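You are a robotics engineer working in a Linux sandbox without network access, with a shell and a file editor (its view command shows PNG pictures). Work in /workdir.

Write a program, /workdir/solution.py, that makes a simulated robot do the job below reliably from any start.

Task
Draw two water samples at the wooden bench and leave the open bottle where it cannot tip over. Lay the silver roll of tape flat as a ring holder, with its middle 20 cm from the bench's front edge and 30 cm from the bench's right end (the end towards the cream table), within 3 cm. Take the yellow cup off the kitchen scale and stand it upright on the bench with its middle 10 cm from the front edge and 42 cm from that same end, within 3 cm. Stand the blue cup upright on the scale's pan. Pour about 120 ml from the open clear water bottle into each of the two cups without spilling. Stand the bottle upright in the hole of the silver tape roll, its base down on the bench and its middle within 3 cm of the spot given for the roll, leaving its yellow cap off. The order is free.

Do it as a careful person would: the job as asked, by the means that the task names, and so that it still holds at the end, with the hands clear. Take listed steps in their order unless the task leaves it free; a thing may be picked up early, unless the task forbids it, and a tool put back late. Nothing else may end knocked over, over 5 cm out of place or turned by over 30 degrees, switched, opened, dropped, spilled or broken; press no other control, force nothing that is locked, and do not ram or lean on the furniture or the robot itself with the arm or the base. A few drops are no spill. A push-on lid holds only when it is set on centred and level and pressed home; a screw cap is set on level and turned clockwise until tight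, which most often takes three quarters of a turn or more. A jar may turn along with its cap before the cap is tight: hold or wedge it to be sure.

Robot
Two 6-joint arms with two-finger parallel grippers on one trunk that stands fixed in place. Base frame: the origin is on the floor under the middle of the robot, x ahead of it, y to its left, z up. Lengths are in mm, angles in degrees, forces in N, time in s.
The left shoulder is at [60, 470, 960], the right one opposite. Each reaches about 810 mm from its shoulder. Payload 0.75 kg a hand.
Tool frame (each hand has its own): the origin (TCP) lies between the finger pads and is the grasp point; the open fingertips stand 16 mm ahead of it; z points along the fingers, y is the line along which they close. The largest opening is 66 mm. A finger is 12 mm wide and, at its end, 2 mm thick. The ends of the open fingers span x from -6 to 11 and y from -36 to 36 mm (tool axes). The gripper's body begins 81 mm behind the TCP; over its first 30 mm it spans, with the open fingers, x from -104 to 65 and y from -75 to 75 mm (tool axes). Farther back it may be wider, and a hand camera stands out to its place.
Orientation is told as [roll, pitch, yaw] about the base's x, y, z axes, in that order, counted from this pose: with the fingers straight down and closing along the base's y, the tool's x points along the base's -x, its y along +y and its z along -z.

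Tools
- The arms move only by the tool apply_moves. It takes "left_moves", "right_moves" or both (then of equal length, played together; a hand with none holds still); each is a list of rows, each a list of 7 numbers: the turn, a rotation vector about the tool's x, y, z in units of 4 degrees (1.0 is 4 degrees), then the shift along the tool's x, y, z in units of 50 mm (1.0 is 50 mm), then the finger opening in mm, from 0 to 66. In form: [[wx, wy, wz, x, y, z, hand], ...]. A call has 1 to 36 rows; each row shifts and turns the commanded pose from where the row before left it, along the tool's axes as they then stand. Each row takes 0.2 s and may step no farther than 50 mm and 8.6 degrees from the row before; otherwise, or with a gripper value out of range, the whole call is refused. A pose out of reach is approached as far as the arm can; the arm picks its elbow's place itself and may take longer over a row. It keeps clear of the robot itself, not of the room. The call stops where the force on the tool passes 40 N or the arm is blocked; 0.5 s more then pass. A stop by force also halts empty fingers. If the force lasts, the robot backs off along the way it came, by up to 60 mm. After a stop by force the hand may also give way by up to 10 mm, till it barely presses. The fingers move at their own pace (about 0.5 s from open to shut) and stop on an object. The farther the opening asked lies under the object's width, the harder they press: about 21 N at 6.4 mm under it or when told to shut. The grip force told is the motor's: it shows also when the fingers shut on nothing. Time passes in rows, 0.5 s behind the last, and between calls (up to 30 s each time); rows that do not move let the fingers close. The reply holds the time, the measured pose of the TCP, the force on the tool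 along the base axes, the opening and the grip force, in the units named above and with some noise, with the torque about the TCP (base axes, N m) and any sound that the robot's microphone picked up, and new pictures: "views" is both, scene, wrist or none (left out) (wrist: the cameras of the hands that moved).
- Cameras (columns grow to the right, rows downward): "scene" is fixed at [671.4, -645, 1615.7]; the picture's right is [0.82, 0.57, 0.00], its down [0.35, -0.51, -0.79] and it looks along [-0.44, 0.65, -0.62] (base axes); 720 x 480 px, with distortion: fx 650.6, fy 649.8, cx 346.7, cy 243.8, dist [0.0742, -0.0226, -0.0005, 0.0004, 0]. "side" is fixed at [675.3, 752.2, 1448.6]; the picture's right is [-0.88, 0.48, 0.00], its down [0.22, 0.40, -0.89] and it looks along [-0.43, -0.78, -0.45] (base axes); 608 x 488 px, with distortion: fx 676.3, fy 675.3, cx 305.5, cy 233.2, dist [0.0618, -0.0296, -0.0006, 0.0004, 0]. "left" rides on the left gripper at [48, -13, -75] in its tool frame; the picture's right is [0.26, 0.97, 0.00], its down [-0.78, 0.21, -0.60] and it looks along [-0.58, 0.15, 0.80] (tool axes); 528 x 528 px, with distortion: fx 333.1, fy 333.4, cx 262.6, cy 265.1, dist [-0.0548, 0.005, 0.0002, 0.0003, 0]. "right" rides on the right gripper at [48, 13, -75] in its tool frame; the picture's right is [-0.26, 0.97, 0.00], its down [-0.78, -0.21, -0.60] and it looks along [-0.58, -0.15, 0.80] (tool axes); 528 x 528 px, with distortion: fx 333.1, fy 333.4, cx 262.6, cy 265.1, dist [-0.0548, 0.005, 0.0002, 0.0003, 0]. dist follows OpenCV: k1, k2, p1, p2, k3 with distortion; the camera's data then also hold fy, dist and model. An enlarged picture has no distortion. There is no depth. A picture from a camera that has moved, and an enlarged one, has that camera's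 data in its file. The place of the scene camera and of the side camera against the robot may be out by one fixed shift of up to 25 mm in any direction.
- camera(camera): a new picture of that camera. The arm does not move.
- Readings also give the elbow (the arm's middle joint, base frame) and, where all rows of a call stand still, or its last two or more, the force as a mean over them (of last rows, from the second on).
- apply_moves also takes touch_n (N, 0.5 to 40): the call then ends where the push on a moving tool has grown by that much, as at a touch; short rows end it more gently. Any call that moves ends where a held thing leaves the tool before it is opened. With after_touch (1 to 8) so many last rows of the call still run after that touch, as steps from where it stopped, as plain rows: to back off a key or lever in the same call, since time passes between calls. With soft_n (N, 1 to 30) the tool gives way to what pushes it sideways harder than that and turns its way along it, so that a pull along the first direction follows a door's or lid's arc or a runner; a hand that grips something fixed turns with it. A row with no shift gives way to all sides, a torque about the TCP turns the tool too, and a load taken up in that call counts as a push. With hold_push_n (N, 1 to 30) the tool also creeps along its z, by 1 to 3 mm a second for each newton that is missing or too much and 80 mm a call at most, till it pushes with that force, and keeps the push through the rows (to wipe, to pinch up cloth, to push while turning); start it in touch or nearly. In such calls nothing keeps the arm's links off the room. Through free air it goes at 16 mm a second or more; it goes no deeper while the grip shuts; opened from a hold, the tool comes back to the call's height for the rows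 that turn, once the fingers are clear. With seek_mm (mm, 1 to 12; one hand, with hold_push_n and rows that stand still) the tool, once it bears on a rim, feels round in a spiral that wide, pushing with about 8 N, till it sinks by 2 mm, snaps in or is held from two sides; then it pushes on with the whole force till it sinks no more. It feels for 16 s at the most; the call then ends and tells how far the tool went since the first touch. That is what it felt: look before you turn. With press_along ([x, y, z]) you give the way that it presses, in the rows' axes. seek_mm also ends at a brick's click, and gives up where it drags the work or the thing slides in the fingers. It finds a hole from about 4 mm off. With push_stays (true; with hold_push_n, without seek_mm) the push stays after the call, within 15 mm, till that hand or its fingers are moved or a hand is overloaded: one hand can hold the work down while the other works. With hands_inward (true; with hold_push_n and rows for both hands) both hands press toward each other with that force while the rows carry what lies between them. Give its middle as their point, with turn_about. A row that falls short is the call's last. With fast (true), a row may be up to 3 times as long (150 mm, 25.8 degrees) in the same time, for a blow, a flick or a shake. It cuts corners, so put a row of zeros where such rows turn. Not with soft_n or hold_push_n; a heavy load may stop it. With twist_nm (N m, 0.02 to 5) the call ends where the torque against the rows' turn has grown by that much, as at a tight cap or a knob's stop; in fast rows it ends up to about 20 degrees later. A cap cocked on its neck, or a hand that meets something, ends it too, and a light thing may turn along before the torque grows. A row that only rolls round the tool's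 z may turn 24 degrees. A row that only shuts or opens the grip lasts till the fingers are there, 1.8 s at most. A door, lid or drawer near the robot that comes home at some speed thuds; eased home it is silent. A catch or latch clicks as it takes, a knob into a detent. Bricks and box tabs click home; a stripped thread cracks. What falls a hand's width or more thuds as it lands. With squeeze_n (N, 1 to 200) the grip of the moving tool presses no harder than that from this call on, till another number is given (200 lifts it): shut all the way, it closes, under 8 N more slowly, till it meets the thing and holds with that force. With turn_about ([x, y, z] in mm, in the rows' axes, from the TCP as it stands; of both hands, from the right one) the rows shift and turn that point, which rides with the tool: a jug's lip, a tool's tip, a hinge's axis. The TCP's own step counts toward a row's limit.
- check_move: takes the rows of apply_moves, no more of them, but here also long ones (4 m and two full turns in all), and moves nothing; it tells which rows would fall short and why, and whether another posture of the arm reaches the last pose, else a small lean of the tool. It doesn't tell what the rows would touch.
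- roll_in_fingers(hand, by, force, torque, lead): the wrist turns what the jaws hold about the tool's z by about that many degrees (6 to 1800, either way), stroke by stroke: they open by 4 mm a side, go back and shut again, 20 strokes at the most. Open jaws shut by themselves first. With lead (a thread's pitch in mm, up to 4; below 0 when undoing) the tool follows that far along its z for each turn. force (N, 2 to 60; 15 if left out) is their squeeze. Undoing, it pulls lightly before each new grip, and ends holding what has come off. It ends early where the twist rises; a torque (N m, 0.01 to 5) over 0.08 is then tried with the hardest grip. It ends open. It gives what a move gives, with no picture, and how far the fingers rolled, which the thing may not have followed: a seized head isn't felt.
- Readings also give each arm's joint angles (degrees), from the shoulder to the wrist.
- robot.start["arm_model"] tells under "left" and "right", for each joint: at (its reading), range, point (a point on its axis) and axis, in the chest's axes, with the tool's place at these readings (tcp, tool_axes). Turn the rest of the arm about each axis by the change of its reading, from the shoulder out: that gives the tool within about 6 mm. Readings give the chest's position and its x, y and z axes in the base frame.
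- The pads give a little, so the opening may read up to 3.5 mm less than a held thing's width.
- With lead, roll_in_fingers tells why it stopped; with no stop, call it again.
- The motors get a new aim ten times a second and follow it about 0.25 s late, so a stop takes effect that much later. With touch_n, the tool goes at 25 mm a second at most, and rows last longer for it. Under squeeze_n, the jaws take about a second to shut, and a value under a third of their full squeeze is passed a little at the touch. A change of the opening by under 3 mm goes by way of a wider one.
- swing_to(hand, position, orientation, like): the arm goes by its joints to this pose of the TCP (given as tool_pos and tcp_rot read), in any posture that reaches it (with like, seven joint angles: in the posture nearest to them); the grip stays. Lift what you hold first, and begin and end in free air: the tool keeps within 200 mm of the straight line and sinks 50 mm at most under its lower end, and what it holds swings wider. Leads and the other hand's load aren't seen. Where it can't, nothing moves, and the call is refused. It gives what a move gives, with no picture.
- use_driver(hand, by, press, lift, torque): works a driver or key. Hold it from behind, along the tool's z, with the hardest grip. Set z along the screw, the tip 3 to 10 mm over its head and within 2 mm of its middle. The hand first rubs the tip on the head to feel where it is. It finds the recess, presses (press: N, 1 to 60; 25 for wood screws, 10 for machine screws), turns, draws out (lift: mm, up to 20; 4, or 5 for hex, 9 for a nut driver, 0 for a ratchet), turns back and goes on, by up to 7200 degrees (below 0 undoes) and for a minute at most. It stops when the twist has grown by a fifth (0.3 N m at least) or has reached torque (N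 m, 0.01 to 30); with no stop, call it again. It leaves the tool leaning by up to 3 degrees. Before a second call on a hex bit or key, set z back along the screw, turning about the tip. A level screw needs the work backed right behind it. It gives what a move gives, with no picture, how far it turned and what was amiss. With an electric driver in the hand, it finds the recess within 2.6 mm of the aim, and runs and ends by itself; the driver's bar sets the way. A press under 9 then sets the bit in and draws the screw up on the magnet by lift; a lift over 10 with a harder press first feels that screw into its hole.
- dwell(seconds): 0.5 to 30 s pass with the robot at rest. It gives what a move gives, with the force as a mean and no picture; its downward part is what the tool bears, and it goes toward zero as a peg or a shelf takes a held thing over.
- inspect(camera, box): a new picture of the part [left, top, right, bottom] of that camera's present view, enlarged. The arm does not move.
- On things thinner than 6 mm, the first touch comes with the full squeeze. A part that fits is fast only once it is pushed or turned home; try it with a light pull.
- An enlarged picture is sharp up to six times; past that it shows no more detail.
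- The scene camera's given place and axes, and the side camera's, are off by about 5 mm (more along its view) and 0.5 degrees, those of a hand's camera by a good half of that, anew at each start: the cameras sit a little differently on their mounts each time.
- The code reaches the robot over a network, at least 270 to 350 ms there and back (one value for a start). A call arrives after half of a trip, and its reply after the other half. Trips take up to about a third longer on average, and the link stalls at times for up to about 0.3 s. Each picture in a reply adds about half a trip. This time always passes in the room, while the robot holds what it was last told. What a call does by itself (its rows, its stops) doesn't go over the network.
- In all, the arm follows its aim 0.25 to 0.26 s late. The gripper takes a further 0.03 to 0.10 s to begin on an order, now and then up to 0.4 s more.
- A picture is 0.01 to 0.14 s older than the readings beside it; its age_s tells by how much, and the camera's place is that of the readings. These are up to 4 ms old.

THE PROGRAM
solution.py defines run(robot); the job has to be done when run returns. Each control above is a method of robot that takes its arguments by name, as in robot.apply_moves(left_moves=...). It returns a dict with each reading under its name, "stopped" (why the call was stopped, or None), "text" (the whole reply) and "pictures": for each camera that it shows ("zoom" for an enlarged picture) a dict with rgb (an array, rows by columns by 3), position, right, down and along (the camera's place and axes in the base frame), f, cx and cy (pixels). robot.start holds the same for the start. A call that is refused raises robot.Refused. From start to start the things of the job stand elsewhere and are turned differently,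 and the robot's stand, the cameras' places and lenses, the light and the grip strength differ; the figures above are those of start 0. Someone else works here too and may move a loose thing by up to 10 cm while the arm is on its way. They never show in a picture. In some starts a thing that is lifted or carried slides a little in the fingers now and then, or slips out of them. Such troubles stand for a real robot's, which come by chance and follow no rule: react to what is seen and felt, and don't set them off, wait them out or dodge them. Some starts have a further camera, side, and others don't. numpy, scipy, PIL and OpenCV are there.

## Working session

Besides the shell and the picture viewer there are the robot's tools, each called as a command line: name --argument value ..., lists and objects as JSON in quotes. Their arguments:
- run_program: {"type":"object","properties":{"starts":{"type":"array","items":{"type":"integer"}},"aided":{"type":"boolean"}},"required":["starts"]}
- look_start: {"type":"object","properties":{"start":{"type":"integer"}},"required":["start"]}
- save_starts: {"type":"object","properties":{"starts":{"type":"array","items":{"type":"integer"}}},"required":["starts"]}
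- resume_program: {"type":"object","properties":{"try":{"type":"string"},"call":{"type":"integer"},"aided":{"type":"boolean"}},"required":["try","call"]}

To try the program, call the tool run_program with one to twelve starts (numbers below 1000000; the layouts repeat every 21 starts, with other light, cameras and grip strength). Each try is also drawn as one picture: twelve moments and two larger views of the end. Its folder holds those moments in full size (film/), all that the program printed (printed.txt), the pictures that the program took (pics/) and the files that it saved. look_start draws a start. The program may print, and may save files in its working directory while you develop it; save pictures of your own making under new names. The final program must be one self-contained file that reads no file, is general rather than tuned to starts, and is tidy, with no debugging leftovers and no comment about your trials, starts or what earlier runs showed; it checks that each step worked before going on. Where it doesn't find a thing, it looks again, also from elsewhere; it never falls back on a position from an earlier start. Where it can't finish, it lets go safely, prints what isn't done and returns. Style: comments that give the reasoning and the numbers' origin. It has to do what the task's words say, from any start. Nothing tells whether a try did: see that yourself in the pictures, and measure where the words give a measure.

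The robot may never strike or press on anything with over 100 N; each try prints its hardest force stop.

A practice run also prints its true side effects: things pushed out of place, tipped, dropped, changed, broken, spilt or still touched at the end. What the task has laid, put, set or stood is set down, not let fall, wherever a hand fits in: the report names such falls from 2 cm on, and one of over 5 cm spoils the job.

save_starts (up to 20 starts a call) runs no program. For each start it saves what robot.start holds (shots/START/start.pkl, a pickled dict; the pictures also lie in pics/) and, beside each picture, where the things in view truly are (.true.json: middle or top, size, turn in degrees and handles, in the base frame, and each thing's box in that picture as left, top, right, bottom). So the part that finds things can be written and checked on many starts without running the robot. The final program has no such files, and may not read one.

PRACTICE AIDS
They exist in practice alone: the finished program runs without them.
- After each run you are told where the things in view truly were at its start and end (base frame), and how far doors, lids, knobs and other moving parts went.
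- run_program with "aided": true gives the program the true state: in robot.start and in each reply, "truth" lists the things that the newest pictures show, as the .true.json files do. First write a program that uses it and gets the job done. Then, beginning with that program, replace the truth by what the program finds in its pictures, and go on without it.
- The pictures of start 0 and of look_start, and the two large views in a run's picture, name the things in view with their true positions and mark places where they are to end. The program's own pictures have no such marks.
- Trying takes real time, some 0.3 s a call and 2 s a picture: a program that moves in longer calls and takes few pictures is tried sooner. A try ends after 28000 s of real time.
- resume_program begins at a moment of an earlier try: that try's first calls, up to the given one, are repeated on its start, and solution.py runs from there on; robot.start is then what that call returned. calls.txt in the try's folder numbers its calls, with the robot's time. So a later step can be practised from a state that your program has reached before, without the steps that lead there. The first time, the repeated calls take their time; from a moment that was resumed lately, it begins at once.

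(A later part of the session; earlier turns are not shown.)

```bash
cd /workdir && mkdir -p dev && cat > dev/tab.py <<'E'
import json,pickle,glob,os,numpy as np
for s in range(40):
    t=json.load(open(f'shots/{s}/pics/000_scene.true.json'))['things']
    st=pickle.load(open(f'shots/{s}/start.pkl','rb'))
    o=[]
    for n in ['side bench top','duct tape','plastic cup','kitchen scale pan','full water bottle','lid']:
        for x in t:
            if x['name']==n:
                c=x.get('centre',x.get('top'))
                o.append(f"{n.split()[-1]}:{[int(v) for v in c]} y{x['yaw']:.0f}"+(f" t{x['tilt']}" if x.get('tilt') else '')+('' if 'box' in x or 'top' in x else '*'))
    print(s,list(st['pictures']), ' '.join(o))
E
python3 dev/tab.py
python3 - <<'E'
import json,pickle,numpy as np
for s in range(40):
    st=pickle.load(open(f'/workdir/shots/{s}/start.pkl','rb'))
    t=json.load(open(f'/workdir/shots/{s}/pics/000_scene.true.json'))['things']
    sz={x['name']:x.get('size') for x in t if x['name'] in ['side bench top','duct tape','plastic cup','kitchen scale pan','full water bottle','lid']}
    print(s,st['chest position'],st['left_tool_pos'],[(c,p['position'].tolist(),p['f'],p['rgb'].shape[:2]) for c,p in st['pictures'].items() if c in('scene','side')], list(sz.values()))
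E
```

```text
0 ['scene', 'right', 'left', 'side'] top:[623, 300, 900] y-90 tape:[395, -160, 924] y-2 cup:[498, 120, 968] y-90 cup:[340, 90, 950] y-90 pan:[518, 120, 918] y-90 bottle:[539, -36, 1006] y60 lid:[350, 200, 906] y-90
1 ['scene', 'right', 'left', 'side'] top:[623, 300, 900] y-90 tape:[362, -178, 924] y93 cup:[498, 120, 968] y-90 cup:[340, 90, 950] y-90 pan:[518, 120, 918] y-90 bottle:[546, -25, 1006] y-165 lid:[350, 200, 906] y-90
2 ['scene', 'right', 'left', 'side'] top:[573, 200, 900] y-90 tape:[371, -276, 924] y-105 cup:[448, 20, 968] y-90 cup:[290, -10, 950] y-90 pan:[468, 20, 918] y-90 bottle:[515, -131, 1006] y85
3 ['scene', 'right', 'left', 'side'] top:[573, 250, 900] y-90 tape:[323, -190, 924] y-28 cup:[448, 70, 968] y-90 cup:[290, 40, 950] y-90 pan:[468, 70, 918] y-90 bottle:[493, -69, 1006] y-71 lid:[300, 150, 906] y-90
4 ['scene', 'right', 'left', 'side'] top:[573, 250, 900] y-90 tape:[292, -217, 924] y94 cup:[448, 70, 968] y-90 cup:[290, 40, 950] y-90 pan:[468, 70, 918] y-90 bottle:[496, -65, 1006] y173 lid:[300, 150, 906] y-90
5 ['scene', 'right', 'left', 'side'] top:[623, 300, 900] y-90 tape:[388, -164, 924] y-80 cup:[498, 120, 968] y-90 cup:[340, 78, 950] y-92 pan:[518, 120, 918] y-90 bottle:[545, -30, 1006] y96 lid:[350, 200, 906] y-90
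6 ['scene', 'right', 'left', 'side'] top:[623, 250, 900] y-90 tape:[372, -224, 924] y-10 cup:[498, 70, 968] y-90 cup:[331, 29, 950] y101 pan:[518, 70, 918] y-90 bottle:[543, -77, 1006] y119 lid:[350, 150, 906] y-90
7 ['scene', 'right', 'left', 'side'] top:[623, 250, 900] y-90 tape:[413, -209, 924] y-171 cup:[498, 70, 968] y-90 cup:[336, 36, 950] y-1 pan:[518, 70, 918] y-90 bottle:[538, -78, 1006] y25 lid:[350, 150, 906] y-90
8 ['scene', 'right', 'left', 'side'] top:[573, 300, 900] y-90 tape:[304, -152, 924] y-99 cup:[448, 120, 968] y-90 cup:[284, 110, 950] y97 bottle:[510, -24, 1006] y44 lid:[300, 200, 906] y-90
9 ['scene', 'right', 'left', 'side'] top:[573, 250, 900] y-90 tape:[312, -223, 924] y-88 cup:[448, 70, 968] y-90 cup:[290, 40, 950] y-90 pan:[468, 70, 918] y-90 bottle:[510, -78, 1006] y-151 lid:[300, 150, 906] y-90
10 ['scene', 'right', 'left', 'side'] top:[623, 300, 900] y-90 tape:[370, -160, 924] y-90 cup:[498, 120, 968] y-90 cup:[340, 90, 950] y-90 pan:[518, 120, 918] y-90 bottle:[501, -44, 1006] y-81 lid:[350, 200, 906] y-90
11 ['scene', 'right', 'left', 'side'] top:[623, 250, 900] y-90 tape:[399, -196, 924] y-10 cup:[498, 70, 968] y-90 cup:[328, 47, 950] y-92 pan:[518, 70, 918] y-90 bottle:[544, -72, 1006] y81 lid:[350, 150, 906] y-90
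12 ['scene', 'right', 'left', 'side'] top:[573, 300, 900] y-90 tape:[379, -174, 924] y-107 cup:[448, 120, 968] y-90 cup:[290, 90, 950] y-90 pan:[468, 120, 918] y-90 bottle:[514, -19, 1006] y160 lid:[300, 200, 906] y-90
13 ['scene', 'right', 'left', 'side'] top:[573, 250, 900] y-90 tape:[330, -192, 924] y-151 cup:[448, 70, 968] y-90 cup:[287, 30, 950] y4 pan:[468, 70, 918] y-90 bottle:[501, -71, 1006] y-82 lid:[300, 150, 906] y-90
14 ['scene', 'right', 'left', 'side'] top:[573, 250, 900] y-90 tape:[325, -228, 924] y102 cup:[448, 70, 968] y-90 cup:[279, 32, 950] y-104 pan:[468, 70, 918] y-90 bottle:[435, -81, 1006] y-101 lid:[300, 150, 906] y-90
15 ['scene', 'right', 'left', 'side'] top:[623, 300, 900] y-90 tape:[393, -145, 924] y164 cup:[498, 120, 968] y-90 cup:[331, 119, 950] y-9 pan:[518, 120, 918] y-90 bottle:[526, -24, 1006] y28 lid:[350, 200, 906] y-90
16 ['scene', 'right', 'left', 'side'] top:[623, 300, 900] y-90 tape:[346, -149, 924] y85 cup:[498, 120, 968] y-90 cup:[331, 119, 950] y-78 pan:[518, 120, 918] y-90 bottle:[507, -33, 1006] y-139 lid:[350, 200, 906] y-90
17 ['scene', 'right', 'left', 'side'] top:[623, 250, 900] y-90 tape:[383, -208, 924] y-79 cup:[498, 70, 968] y-90 cup:[335, 28, 950] y-90 pan:[518, 70, 918] y-90 bottle:[495, -76, 1006] y42 lid:[350, 150, 906] y-90
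18 ['scene', 'right', 'left', 'side'] top:[573, 300, 900] y-90 tape:[317, -179, 924] y-107 cup:[448, 120, 968] y-90 cup:[279, 114, 950] y-94 pan:[468, 120, 918] y-90 bottle:[508, -26, 1006] y-109 lid:[300, 200, 906] y-90
19 ['scene', 'right', 'left', 'side'] top:[573, 300, 900] y-90 tape:[330, -170, 924] y105 cup:[448, 120, 968] y-90 cup:[290, 90, 950] y-90 pan:[468, 120, 918] y-90 bottle:[495, -22, 1006] y-158 lid:[300, 200, 906] y-90
20 ['scene', 'right', 'left', 'side'] top:[623, 300, 900] y-90 tape:[401, -148, 924] y-89 cup:[498, 120, 968] y-90 cup:[338, 101, 950] y4 pan:[518, 120, 918] y-90 bottle:[506, -18, 1006] y-103 lid:[350, 200, 906] y-90
21 ['scene', 'right', 'left', 'side'] top:[623, 300, 900] y-90 tape:[395, -160, 924] y-2 cup:[498, 120, 968] y-90 cup:[340, 90, 950] y-90 pan:[518, 120, 918] y-90 bottle:[539, -36, 1006] y60 lid:[350, 200, 906] y-90*
22 ['scene', 'right', 'left', 'side'] top:[623, 300, 900] y-90 tape:[362, -178, 924] y93 cup:[498, 120, 968] y-90 cup:[340, 90, 950] y-90 pan:[518, 120, 918] y-90 bottle:[546, -25, 1006] y-165 lid:[350, 200, 906] y-90
23 ['scene', 'right', 'left', 'side'] top:[573, 200, 900] y-90 tape:[371, -276, 924] y-105 cup:[448, 20, 968] y-90 cup:[290, -10, 950] y-90 pan:[468, 20, 918] y-90 bottle:[515, -131, 1006] y85
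24 ['scene', 'right', 'left', 'side'] top:[573, 250, 900] y-90 tape:[323, -190, 924] y-28 cup:[448, 70, 968] y-90 cup:[290, 40, 950] y-90 bottle:[493, -69, 1006] y-71 lid:[300, 150, 906] y-90
25 ['scene', 'right', 'left', 'side'] top:[573, 250, 900] y-90 tape:[292, -217, 924] y94 cup:[448, 70, 968] y-90 cup:[290, 40, 950] y-90 pan:[468, 70, 918] y-90 bottle:[496, -65, 1006] y173 lid:[300, 150, 906] y-90
26 ['scene', 'right', 'left', 'side'] top:[623, 300, 900] y-90 tape:[388, -164, 924] y-80 cup:[498, 120, 968] y-90 cup:[340, 78, 950] y-92 pan:[518, 120, 918] y-90 bottle:[545, -30, 1006] y96 lid:[350, 200, 906] y-90
27 ['scene', 'right', 'left', 'side'] top:[623, 250, 900] y-90 tape:[372, -224, 924] y-10 cup:[498, 70, 968] y-90 cup:[331, 29, 950] y101 pan:[518, 70, 918] y-90 bottle:[543, -77, 1006] y119 lid:[350, 150, 906] y-90
28 ['scene', 'right', 'left', 'side'] top:[623, 250, 900] y-90 tape:[413, -209, 924] y-171 cup:[498, 70, 968] y-90 cup:[336, 36, 950] y-1 pan:[518, 70, 918] y-90 bottle:[538, -78, 1006] y25 lid:[350, 150, 906] y-90
29 ['scene', 'right', 'left', 'side'] tape:[304, -152, 924] y-99 cup:[448, 120, 968] y-90 cup:[284, 110, 950] y97 pan:[468, 120, 918] y-90 bottle:[510, -24, 1006] y44 lid:[300, 200, 906] y-90
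30 ['scene', 'right', 'left', 'side'] top:[573, 250, 900] y-90 tape:[312, -223, 924] y-88 cup:[448, 70, 968] y-90 cup:[290, 40, 950] y-90 pan:[468, 70, 918] y-90 bottle:[510, -78, 1006] y-151 lid:[300, 150, 906] y-90
31 ['scene', 'right', 'left', 'side'] top:[623, 300, 900] y-90 tape:[370, -160, 924] y-90 cup:[498, 120, 968] y-90 cup:[340, 90, 950] y-90 pan:[518, 120, 918] y-90 bottle:[501, -44, 1006] y-81 lid:[350, 200, 906] y-90
32 ['scene', 'right', 'left', 'side'] top:[623, 250, 900] y-90 tape:[399, -196, 924] y-10 cup:[498, 70, 968] y-90 cup:[328, 47, 950] y-92 pan:[518, 70, 918] y-90 bottle:[544, -72, 1006] y81 lid:[350, 150, 906] y-90
33 ['scene', 'right', 'left', 'side'] top:[573, 300, 900] y-90 tape:[379, -174, 924] y-107 cup:[448, 120, 968] y-90 cup:[290, 90, 950] y-90 pan:[468, 120, 918] y-90 bottle:[514, -19, 1006] y160 lid:[300, 200, 906] y-90*
34 ['scene', 'right', 'left', 'side'] top:[573, 250, 900] y-90 tape:[330, -192, 924] y-151 cup:[448, 70, 968] y-90 cup:[287, 30, 950] y4 pan:[468, 70, 918] y-90 bottle:[501, -71, 1006] y-82 lid:[300, 150, 906] y-90
35 ['scene', 'right', 'left', 'side'] top:[573, 250, 900] y-90 tape:[325, -228, 924] y102 cup:[448, 70, 968] y-90 cup:[279, 32, 950] y-104 pan:[468, 70, 918] y-90 bottle:[435, -81, 1006] y-101 lid:[300, 150, 906] y-90
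36 ['scene', 'right', 'left', 'side'] top:[623, 300, 900] y-90 tape:[393, -145, 924] y164 cup:[498, 120, 968] y-90 cup:[331, 119, 950] y-9 pan:[518, 120, 918] y-90 bottle:[526, -24, 1006] y28 lid:[350, 200, 906] y-90
37 ['scene', 'right', 'left', 'side'] tape:[346, -149, 924] y85 cup:[498, 120, 968] y-90 cup:[331, 119, 950] y-78 pan:[518, 120, 918] y-90 bottle:[507, -33, 1006] y-139 lid:[350, 200, 906] y-90
38 ['scene', 'right', 'left', 'side'] top:[623, 250, 900] y-90 tape:[383, -208, 924] y-79 cup:[498, 70, 968] y-90 cup:[335, 28, 950] y-90 pan:[518, 70, 918] y-90 bottle:[495, -76, 1006] y42 lid:[350, 150, 906] y-90
39 ['scene', 'right', 'left', 'side'] top:[573, 300, 900] y-90 tape:[317, -179, 924] y-107 cup:[448, 120, 968] y-90 cup:[279, 114, 950] y-94 bottle:[508, -26, 1006] y-109 lid:[300, 200, 906] y-90
0 [-0.0, -0.1, 960.1] [300.3, 469.8, 1158.2] [('scene', [671.4, -645.0, 1615.7], 650.6, (480, 720)), ('side', [675.3, 752.2, 1448.6], 676.3, (488, 608))] [[115.0, 115.0, 48.0], [1488.0, 638.0], [74.0, 72.0, 100.0], [146.0, 140.0], [64.0, 64.0, 213.0], [32.0, 32.0, 13.0]]
1 [0.0, 0.1, 960.1] [300.3, 470.4, 1158.1] [('scene', [31.2, 611.7, 1667.8], 547.5, (480, 720)), ('side', [530.7, 818.3, 1402.3], 676.3, (488, 608))] [[115.0, 115.0, 48.0], [1488.0, 638.0], [74.0, 72.0, 100.0], [146.0, 140.0], [64.0, 64.0, 213.0], [32.0, 32.0, 13.0]]
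2 [-0.1, 0.0, 960.1] [300.1, 469.7, 1158.0] [('scene', [551.3, 524.2, 1789.5], 510.3, (480, 720)), ('side', [358.5, -746.3, 1421.5], 605.3, (488, 608))] [[115.0, 115.0, 48.0], [1488.0, 638.0], [74.0, 72.0, 100.0], [146.0, 140.0], [64.0, 64.0, 213.0]]
3 [-0.0, 0.1, 960.1] [300.4, 470.6, 1158.2] [('scene', [0.9, -595.5, 1692.4], 619.3, (480, 720)), ('side', [-1.6, 811.6, 1333.9], 676.3, (488, 608))] [[115.0, 115.0, 48.0], [1488.0, 638.0], [74.0, 72.0, 100.0], [146.0, 140.0], [64.0, 64.0, 213.0], [32.0, 32.0, 13.0]]
4 [0.2, 0.0, 960.0] [300.1, 469.8, 1158.6] [('scene', [530.1, 734.0, 1549.2], 650.6, (480, 720)), ('side', [546.9, -797.6, 1405.5], 676.3, (488, 608))] [[115.0, 115.0, 48.0], [1488.0, 638.0], [74.0, 72.0, 100.0], [146.0, 140.0], [64.0, 64.0, 213.0], [32.0, 32.0, 13.0]]
5 [-0.1, 0.1, 960.2] [300.5, 469.8, 1158.5] [('scene', [531.0, 580.2, 1746.2], 543.1, (480, 720)), ('side', [690.9, -1108.5, 1540.3], 676.3, (488, 608))] [[115.0, 115.0, 48.0], [1488.0, 638.0], [74.0, 72.0, 100.0], [146.0, 140.0], [64.0, 64.0, 213.0], [32.0, 32.0, 13.0]]
6 [-0.0, -0.0, 959.9] [300.4, 469.6, 1158.0] [('scene', [550.1, -593.4, 1722.1], 646.0, (480, 720)), ('side', [582.6, 816.6, 1375.6], 676.3, (488, 608))] [[115.0, 115.0, 48.0], [1488.0, 638.0], [74.0, 72.0, 100.0], [146.0, 140.0], [64.0, 64.0, 213.0], [32.0, 32.0, 13.0]]
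7 [0.1, 0.1, 960.1] [300.6, 470.2, 1157.8] [('scene', [591.6, 684.9, 1607.7], 650.6, (480, 720)), ('side', [514.3, -167.9, 1952.4], 671.6, (488, 608))] [[115.0, 115.0, 48.0], [1488.0, 638.0], [74.0, 72.0, 100.0], [146.0, 140.0], [64.0, 64.0, 213.0], [32.0, 32.0, 13.0]]
8 [0.1, 0.1, 960.1] [300.5, 469.9, 1158.1] [('scene', [448.9, 595.3, 1742.4], 650.6, (480, 720)), ('side', [694.7, -729.5, 1422.6], 676.3, (488, 608))] [[115.0, 115.0, 48.0], [1488.0, 638.0], [74.0, 72.0, 100.0], [64.0, 64.0, 213.0], [32.0, 32.0, 13.0]]
9 [-0.1, -0.1, 960.0] [300.2, 470.3, 1158.5] [('scene', [555.1, 744.0, 1517.1], 650.6, (480, 720)), ('side', [-617.0, -703.0, 1557.4], 676.3, (488, 608))] [[115.0, 115.0, 48.0], [1488.0, 638.0], [74.0, 72.0, 100.0], [146.0, 140.0], [64.0, 64.0, 213.0], [32.0, 32.0, 13.0]]
10 [0.1, 0.1, 960.0] [300.6, 470.3, 1157.9] [('scene', [-45.3, -534.4, 1699.3], 650.6, (480, 720)), ('side', [743.4, -723.9, 1434.4], 672.8, (488, 608))] [[115.0, 115.0, 48.0], [1488.0, 638.0], [74.0, 72.0, 100.0], [146.0, 140.0], [64.0, 64.0, 213.0], [32.0, 32.0, 13.0]]
11 [-0.1, 0.1, 960.0] [300.4, 470.2, 1158.6] [('scene', [-115.9, 574.2, 1608.4], 650.6, (480, 720)), ('side', [570.5, 833.1, 1315.1], 676.3, (488, 608))] [[115.0, 115.0, 48.0], [1488.0, 638.0], [74.0, 72.0, 100.0], [146.0, 140.0], [64.0, 64.0, 213.0], [32.0, 32.0, 13.0]]
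12 [0.1, -0.1, 960.0] [300.5, 470.6, 1158.3] [('scene', [166.8, -558.3, 1827.0], 627.6, (480, 720)), ('side', [389.7, 870.9, 1324.5], 658.4, (488, 608))] [[115.0, 115.0, 48.0], [1488.0, 638.0], [74.0, 72.0, 100.0], [146.0, 140.0], [64.0, 64.0, 213.0], [32.0, 32.0, 13.0]]
13 [-0.1, -0.0, 960.0] [300.5, 470.3, 1157.7] [('scene', [-136.7, 579.2, 1624.7], 650.6, (480, 720)), ('side', [553.6, 789.8, 1418.9], 676.3, (488, 608))] [[115.0, 115.0, 48.0], [1488.0, 638.0], [74.0, 72.0, 100.0], [146.0, 140.0], [64.0, 64.0, 213.0], [32.0, 32.0, 13.0]]
14 [-0.1, -0.1, 959.9] [300.5, 470.3, 1157.7] [('scene', [-236.7, -431.7, 1672.0], 650.6, (480, 720)), ('side', [594.8, -1190.9, 1267.5], 676.3, (488, 608))] [[115.0, 115.0, 48.0], [1488.0, 638.0], [74.0, 72.0, 100.0], [146.0, 140.0], [64.0, 64.0, 213.0], [32.0, 32.0, 13.0]]
15 [0.0, 0.1, 959.9] [300.5, 469.9, 1158.2] [('scene', [673.7, -530.1, 1728.8], 650.6, (480, 720)), ('side', [-54.4, 771.8, 1333.4], 676.3, (488, 608))] [[115.0, 115.0, 48.0], [1488.0, 638.0], [74.0, 72.0, 100.0], [146.0, 140.0], [64.0, 64.0, 213.0], [32.0, 32.0, 13.0]]
16 [-0.1, -0.0, 960.2] [300.7, 469.4, 1158.4] [('scene', [39.4, 433.2, 1818.6], 650.6, (480, 720)), ('side', [707.7, -791.2, 1293.2], 676.3, (488, 608))] [[115.0, 115.0, 48.0], [1488.0, 638.0], [74.0, 72.0, 100.0], [146.0, 140.0], [64.0, 64.0, 213.0], [32.0, 32.0, 13.0]]
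17 [-0.1, -0.1, 960.2] [300.4, 470.3, 1157.7] [('scene', [805.2, -389.1, 1749.2], 631.8, (480, 720)), ('side', [690.8, -802.8, 1286.1], 676.3, (488, 608))] [[115.0, 115.0, 48.0], [1488.0, 638.0], [74.0, 72.0, 100.0], [146.0, 140.0], [64.0, 64.0, 213.0], [32.0, 32.0, 13.0]]
18 [-0.1, -0.1, 960.0] [300.7, 470.1, 1158.3] [('scene', [-127.7, 545.1, 1664.1], 650.6, (480, 720)), ('side', [456.0, 845.9, 1329.3], 676.3, (488, 608))] [[115.0, 115.0, 48.0], [1488.0, 638.0], [74.0, 72.0, 100.0], [146.0, 140.0], [64.0, 64.0, 213.0], [32.0, 32.0, 13.0]]
19 [-0.0, -0.1, 960.1] [300.5, 469.9, 1158.6] [('scene', [-79.2, 466.2, 1764.0], 650.6, (480, 720)), ('side', [324.4, -52.5, 1983.8], 672.5, (488, 608))] [[115.0, 115.0, 48.0], [1488.0, 638.0], [74.0, 72.0, 100.0], [146.0, 140.0], [64.0, 64.0, 213.0], [32.0, 32.0, 13.0]]
20 [-0.0, 0.1, 960.0] [300.3, 469.8, 1157.7] [('scene', [-0.6, 466.9, 1778.8], 650.6, (480, 720)), ('side', [712.1, 773.6, 1358.1], 676.3, (488, 608))] [[115.0, 115.0, 48.0], [1488.0, 638.0], [74.0, 72.0, 100.0], [146.0, 140.0], [64.0, 64.0, 213.0], [32.0, 32.0, 13.0]]
21 [-0.1, 0.1, 960.0] [300.3, 469.8, 1158.1] [('scene', [398.5, -947.6, 1896.4], 650.6, (480, 720)), ('side', [423.6, 858.5, 1342.7], 676.3, (488, 608))] [[115.0, 115.0, 48.0], [1488.0, 638.0], [74.0, 72.0, 100.0], [146.0, 140.0], [64.0, 64.0, 213.0], [32.0, 32.0, 13.0]]
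22 [-0.1, 0.1, 959.9] [300.7, 470.3, 1158.0] [('scene', [390.9, 699.4, 1647.6], 650.6, (480, 720)), ('side', [508.2, -149.7, 2314.7], 676.3, (488, 608))] [[115.0, 115.0, 48.0], [1488.0, 638.0], [74.0, 72.0, 100.0], [146.0, 140.0], [64.0, 64.0, 213.0], [32.0, 32.0, 13.0]]
23 [-0.0, -0.0, 960.1] [300.0, 469.9, 1158.1] [('scene', [673.9, -546.5, 1594.9], 505.4, (480, 720)), ('side', [595.7, 817.7, 1421.1], 676.3, (488, 608))] [[115.0, 115.0, 48.0], [1488.0, 638.0], [74.0, 72.0, 100.0], [146.0, 140.0], [64.0, 64.0, 213.0]]
24 [-0.0, 0.0, 960.1] [300.4, 470.5, 1158.0] [('scene', [70.4, -493.0, 1803.5], 650.6, (480, 720)), ('side', [587.3, 805.2, 1345.9], 676.3, (488, 608))] [[115.0, 115.0, 48.0], [1488.0, 638.0], [74.0, 72.0, 100.0], [64.0, 64.0, 213.0], [32.0, 32.0, 13.0]]
25 [0.1, -0.1, 960.0] [300.3, 469.8, 1158.4] [('scene', [352.7, -616.7, 1735.6], 545.5, (480, 720)), ('side', [-5.4, 799.5, 1376.7], 676.3, (488, 608))] [[115.0, 115.0, 48.0], [1488.0, 638.0], [74.0, 72.0, 100.0], [146.0, 140.0], [64.0, 64.0, 213.0], [32.0, 32.0, 13.0]]
26 [-0.0, -0.0, 959.9] [300.4, 470.0, 1158.6] [('scene', [465.4, 730.5, 1595.0], 623.7, (480, 720)), ('side', [264.5, 53.9, 1981.1], 676.3, (488, 608))] [[115.0, 115.0, 48.0], [1488.0, 638.0], [74.0, 72.0, 100.0], [146.0, 140.0], [64.0, 64.0, 213.0], [32.0, 32.0, 13.0]]
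27 [-0.0, 0.1, 960.2] [300.5, 469.6, 1157.9] [('scene', [-38.4, 438.6, 1778.1], 650.6, (480, 720)), ('side', [609.7, 794.5, 1410.6], 676.3, (488, 608))] [[115.0, 115.0, 48.0], [1488.0, 638.0], [74.0, 72.0, 100.0], [146.0, 140.0], [64.0, 64.0, 213.0], [32.0, 32.0, 13.0]]
28 [-0.0, 0.2, 959.9] [300.6, 470.1, 1158.0] [('scene', [38.6, -558.6, 1725.9], 559.2, (480, 720)), ('side', [718.3, 756.8, 1381.1], 647.3, (488, 608))] [[115.0, 115.0, 48.0], [1488.0, 638.0], [74.0, 72.0, 100.0], [146.0, 140.0], [64.0, 64.0, 213.0], [32.0, 32.0, 13.0]]
29 [0.0, 0.2, 960.0] [300.3, 470.0, 1158.2] [('scene', [-186.2, 568.0, 1590.9], 644.0, (480, 720)), ('side', [641.7, 753.5, 1432.8], 676.3, (488, 608))] [[115.0, 115.0, 48.0], [74.0, 72.0, 100.0], [146.0, 140.0], [64.0, 64.0, 213.0], [32.0, 32.0, 13.0]]
30 [-0.0, 0.0, 959.9] [300.1, 470.3, 1158.4] [('scene', [473.4, 731.1, 1576.5], 613.8, (480, 720)), ('side', [515.5, -1129.1, 1564.9], 676.3, (488, 608))] [[115.0, 115.0, 48.0], [1488.0, 638.0], [74.0, 72.0, 100.0], [146.0, 140.0], [64.0, 64.0, 213.0], [32.0, 32.0, 13.0]]
31 [0.1, 0.1, 959.9] [300.6, 470.2, 1158.0] [('scene', [35.8, -427.3, 1817.6], 650.6, (480, 720)), ('side', [798.3, 731.7, 1334.4], 652.8, (488, 608))] [[115.0, 115.0, 48.0], [1488.0, 638.0], [74.0, 72.0, 100.0], [146.0, 140.0], [64.0, 64.0, 213.0], [32.0, 32.0, 13.0]]
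32 [0.1, -0.1, 960.0] [300.5, 470.3, 1158.4] [('scene', [521.6, -606.0, 1722.2], 616.6, (480, 720)), ('side', [328.1, 861.5, 1332.2], 676.3, (488, 608))] [[115.0, 115.0, 48.0], [1488.0, 638.0], [74.0, 72.0, 100.0], [146.0, 140.0], [64.0, 64.0, 213.0], [32.0, 32.0, 13.0]]
33 [0.1, -0.0, 960.1] [300.6, 470.2, 1158.2] [('scene', [182.3, 676.9, 1707.0], 650.6, (480, 720)), ('side', [483.8, -842.8, 1409.7], 631.0, (488, 608))] [[115.0, 115.0, 48.0], [1488.0, 638.0], [74.0, 72.0, 100.0], [146.0, 140.0], [64.0, 64.0, 213.0], [32.0, 32.0, 13.0]]
34 [-0.1, 0.1, 960.1] [300.4, 470.4, 1157.7] [('scene', [-238.4, -414.1, 1684.4], 650.6, (480, 720)), ('side', [548.1, 789.9, 1422.7], 676.3, (488, 608))] [[115.0, 115.0, 48.0], [1488.0, 638.0], [74.0, 72.0, 100.0], [146.0, 140.0], [64.0, 64.0, 213.0], [32.0, 32.0, 13.0]]
35 [0.1, 0.0, 960.0] [300.4, 470.4, 1157.8] [('scene', [-182.0, 729.1, 1981.8], 650.6, (480, 720)), ('side', [723.3, -1088.4, 1499.8], 676.3, (488, 608))] [[115.0, 115.0, 48.0], [1488.0, 638.0], [74.0, 72.0, 100.0], [146.0, 140.0], [64.0, 64.0, 213.0], [32.0, 32.0, 13.0]]
36 [-0.1, 0.0, 959.8] [300.6, 469.8, 1158.2] [('scene', [-149.8, 508.3, 1647.8], 650.6, (480, 720)), ('side', [71.6, -150.7, 1933.8], 632.3, (488, 608))] [[115.0, 115.0, 48.0], [1488.0, 638.0], [74.0, 72.0, 100.0], [146.0, 140.0], [64.0, 64.0, 213.0], [32.0, 32.0, 13.0]]
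37 [-0.0, -0.0, 959.9] [300.7, 469.6, 1158.9] [('scene', [81.8, 576.3, 1730.7], 494.7, (480, 720)), ('side', [547.2, 803.1, 1433.2], 676.3, (488, 608))] [[115.0, 115.0, 48.0], [74.0, 72.0, 100.0], [146.0, 140.0], [64.0, 64.0, 213.0], [32.0, 32.0, 13.0]]
38 [0.1, -0.1, 960.1] [300.3, 470.3, 1157.7] [('scene', [362.7, -540.9, 1805.5], 520.5, (480, 720)), ('side', [776.3, -747.3, 1328.1], 668.1, (488, 608))] [[115.0, 115.0, 48.0], [1488.0, 638.0], [74.0, 72.0, 100.0], [146.0, 140.0], [64.0, 64.0, 213.0], [32.0, 32.0, 13.0]]
39 [-0.0, 0.0, 960.1] [300.8, 470.2, 1158.1] [('scene', [-213.7, 503.5, 1632.5], 650.6, (480, 720)), ('side', [600.5, -789.7, 1381.3], 676.3, (488, 608))] [[115.0, 115.0, 48.0], [1488.0, 638.0], [74.0, 72.0, 100.0], [64.0, 64.0, 213.0], [32.0, 32.0, 13.0]]
```

```bash
cd /workdir && python3 - <<'E'
from PIL import Image, ImageDraw
for name,rng in (('a',range(0,12)),('b',range(12,24))):
    W=Image.new('RGB',(3*640,4*427))
    for i,s in enumerate(rng):
        im=Image.open(f'shots/{s}/pics/000_scene.png').convert('RGB'); im=im.resize((640,int(640*im.height/im.width)))
        ImageDraw.Draw(im).text((5,5),str(s),fill=(255,0,0))
        W.paste(im,((i%3)*640,(i//3)*427))
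    W.save(f'dev/scene_{name}.png')
E
```

```text
(no output)
```

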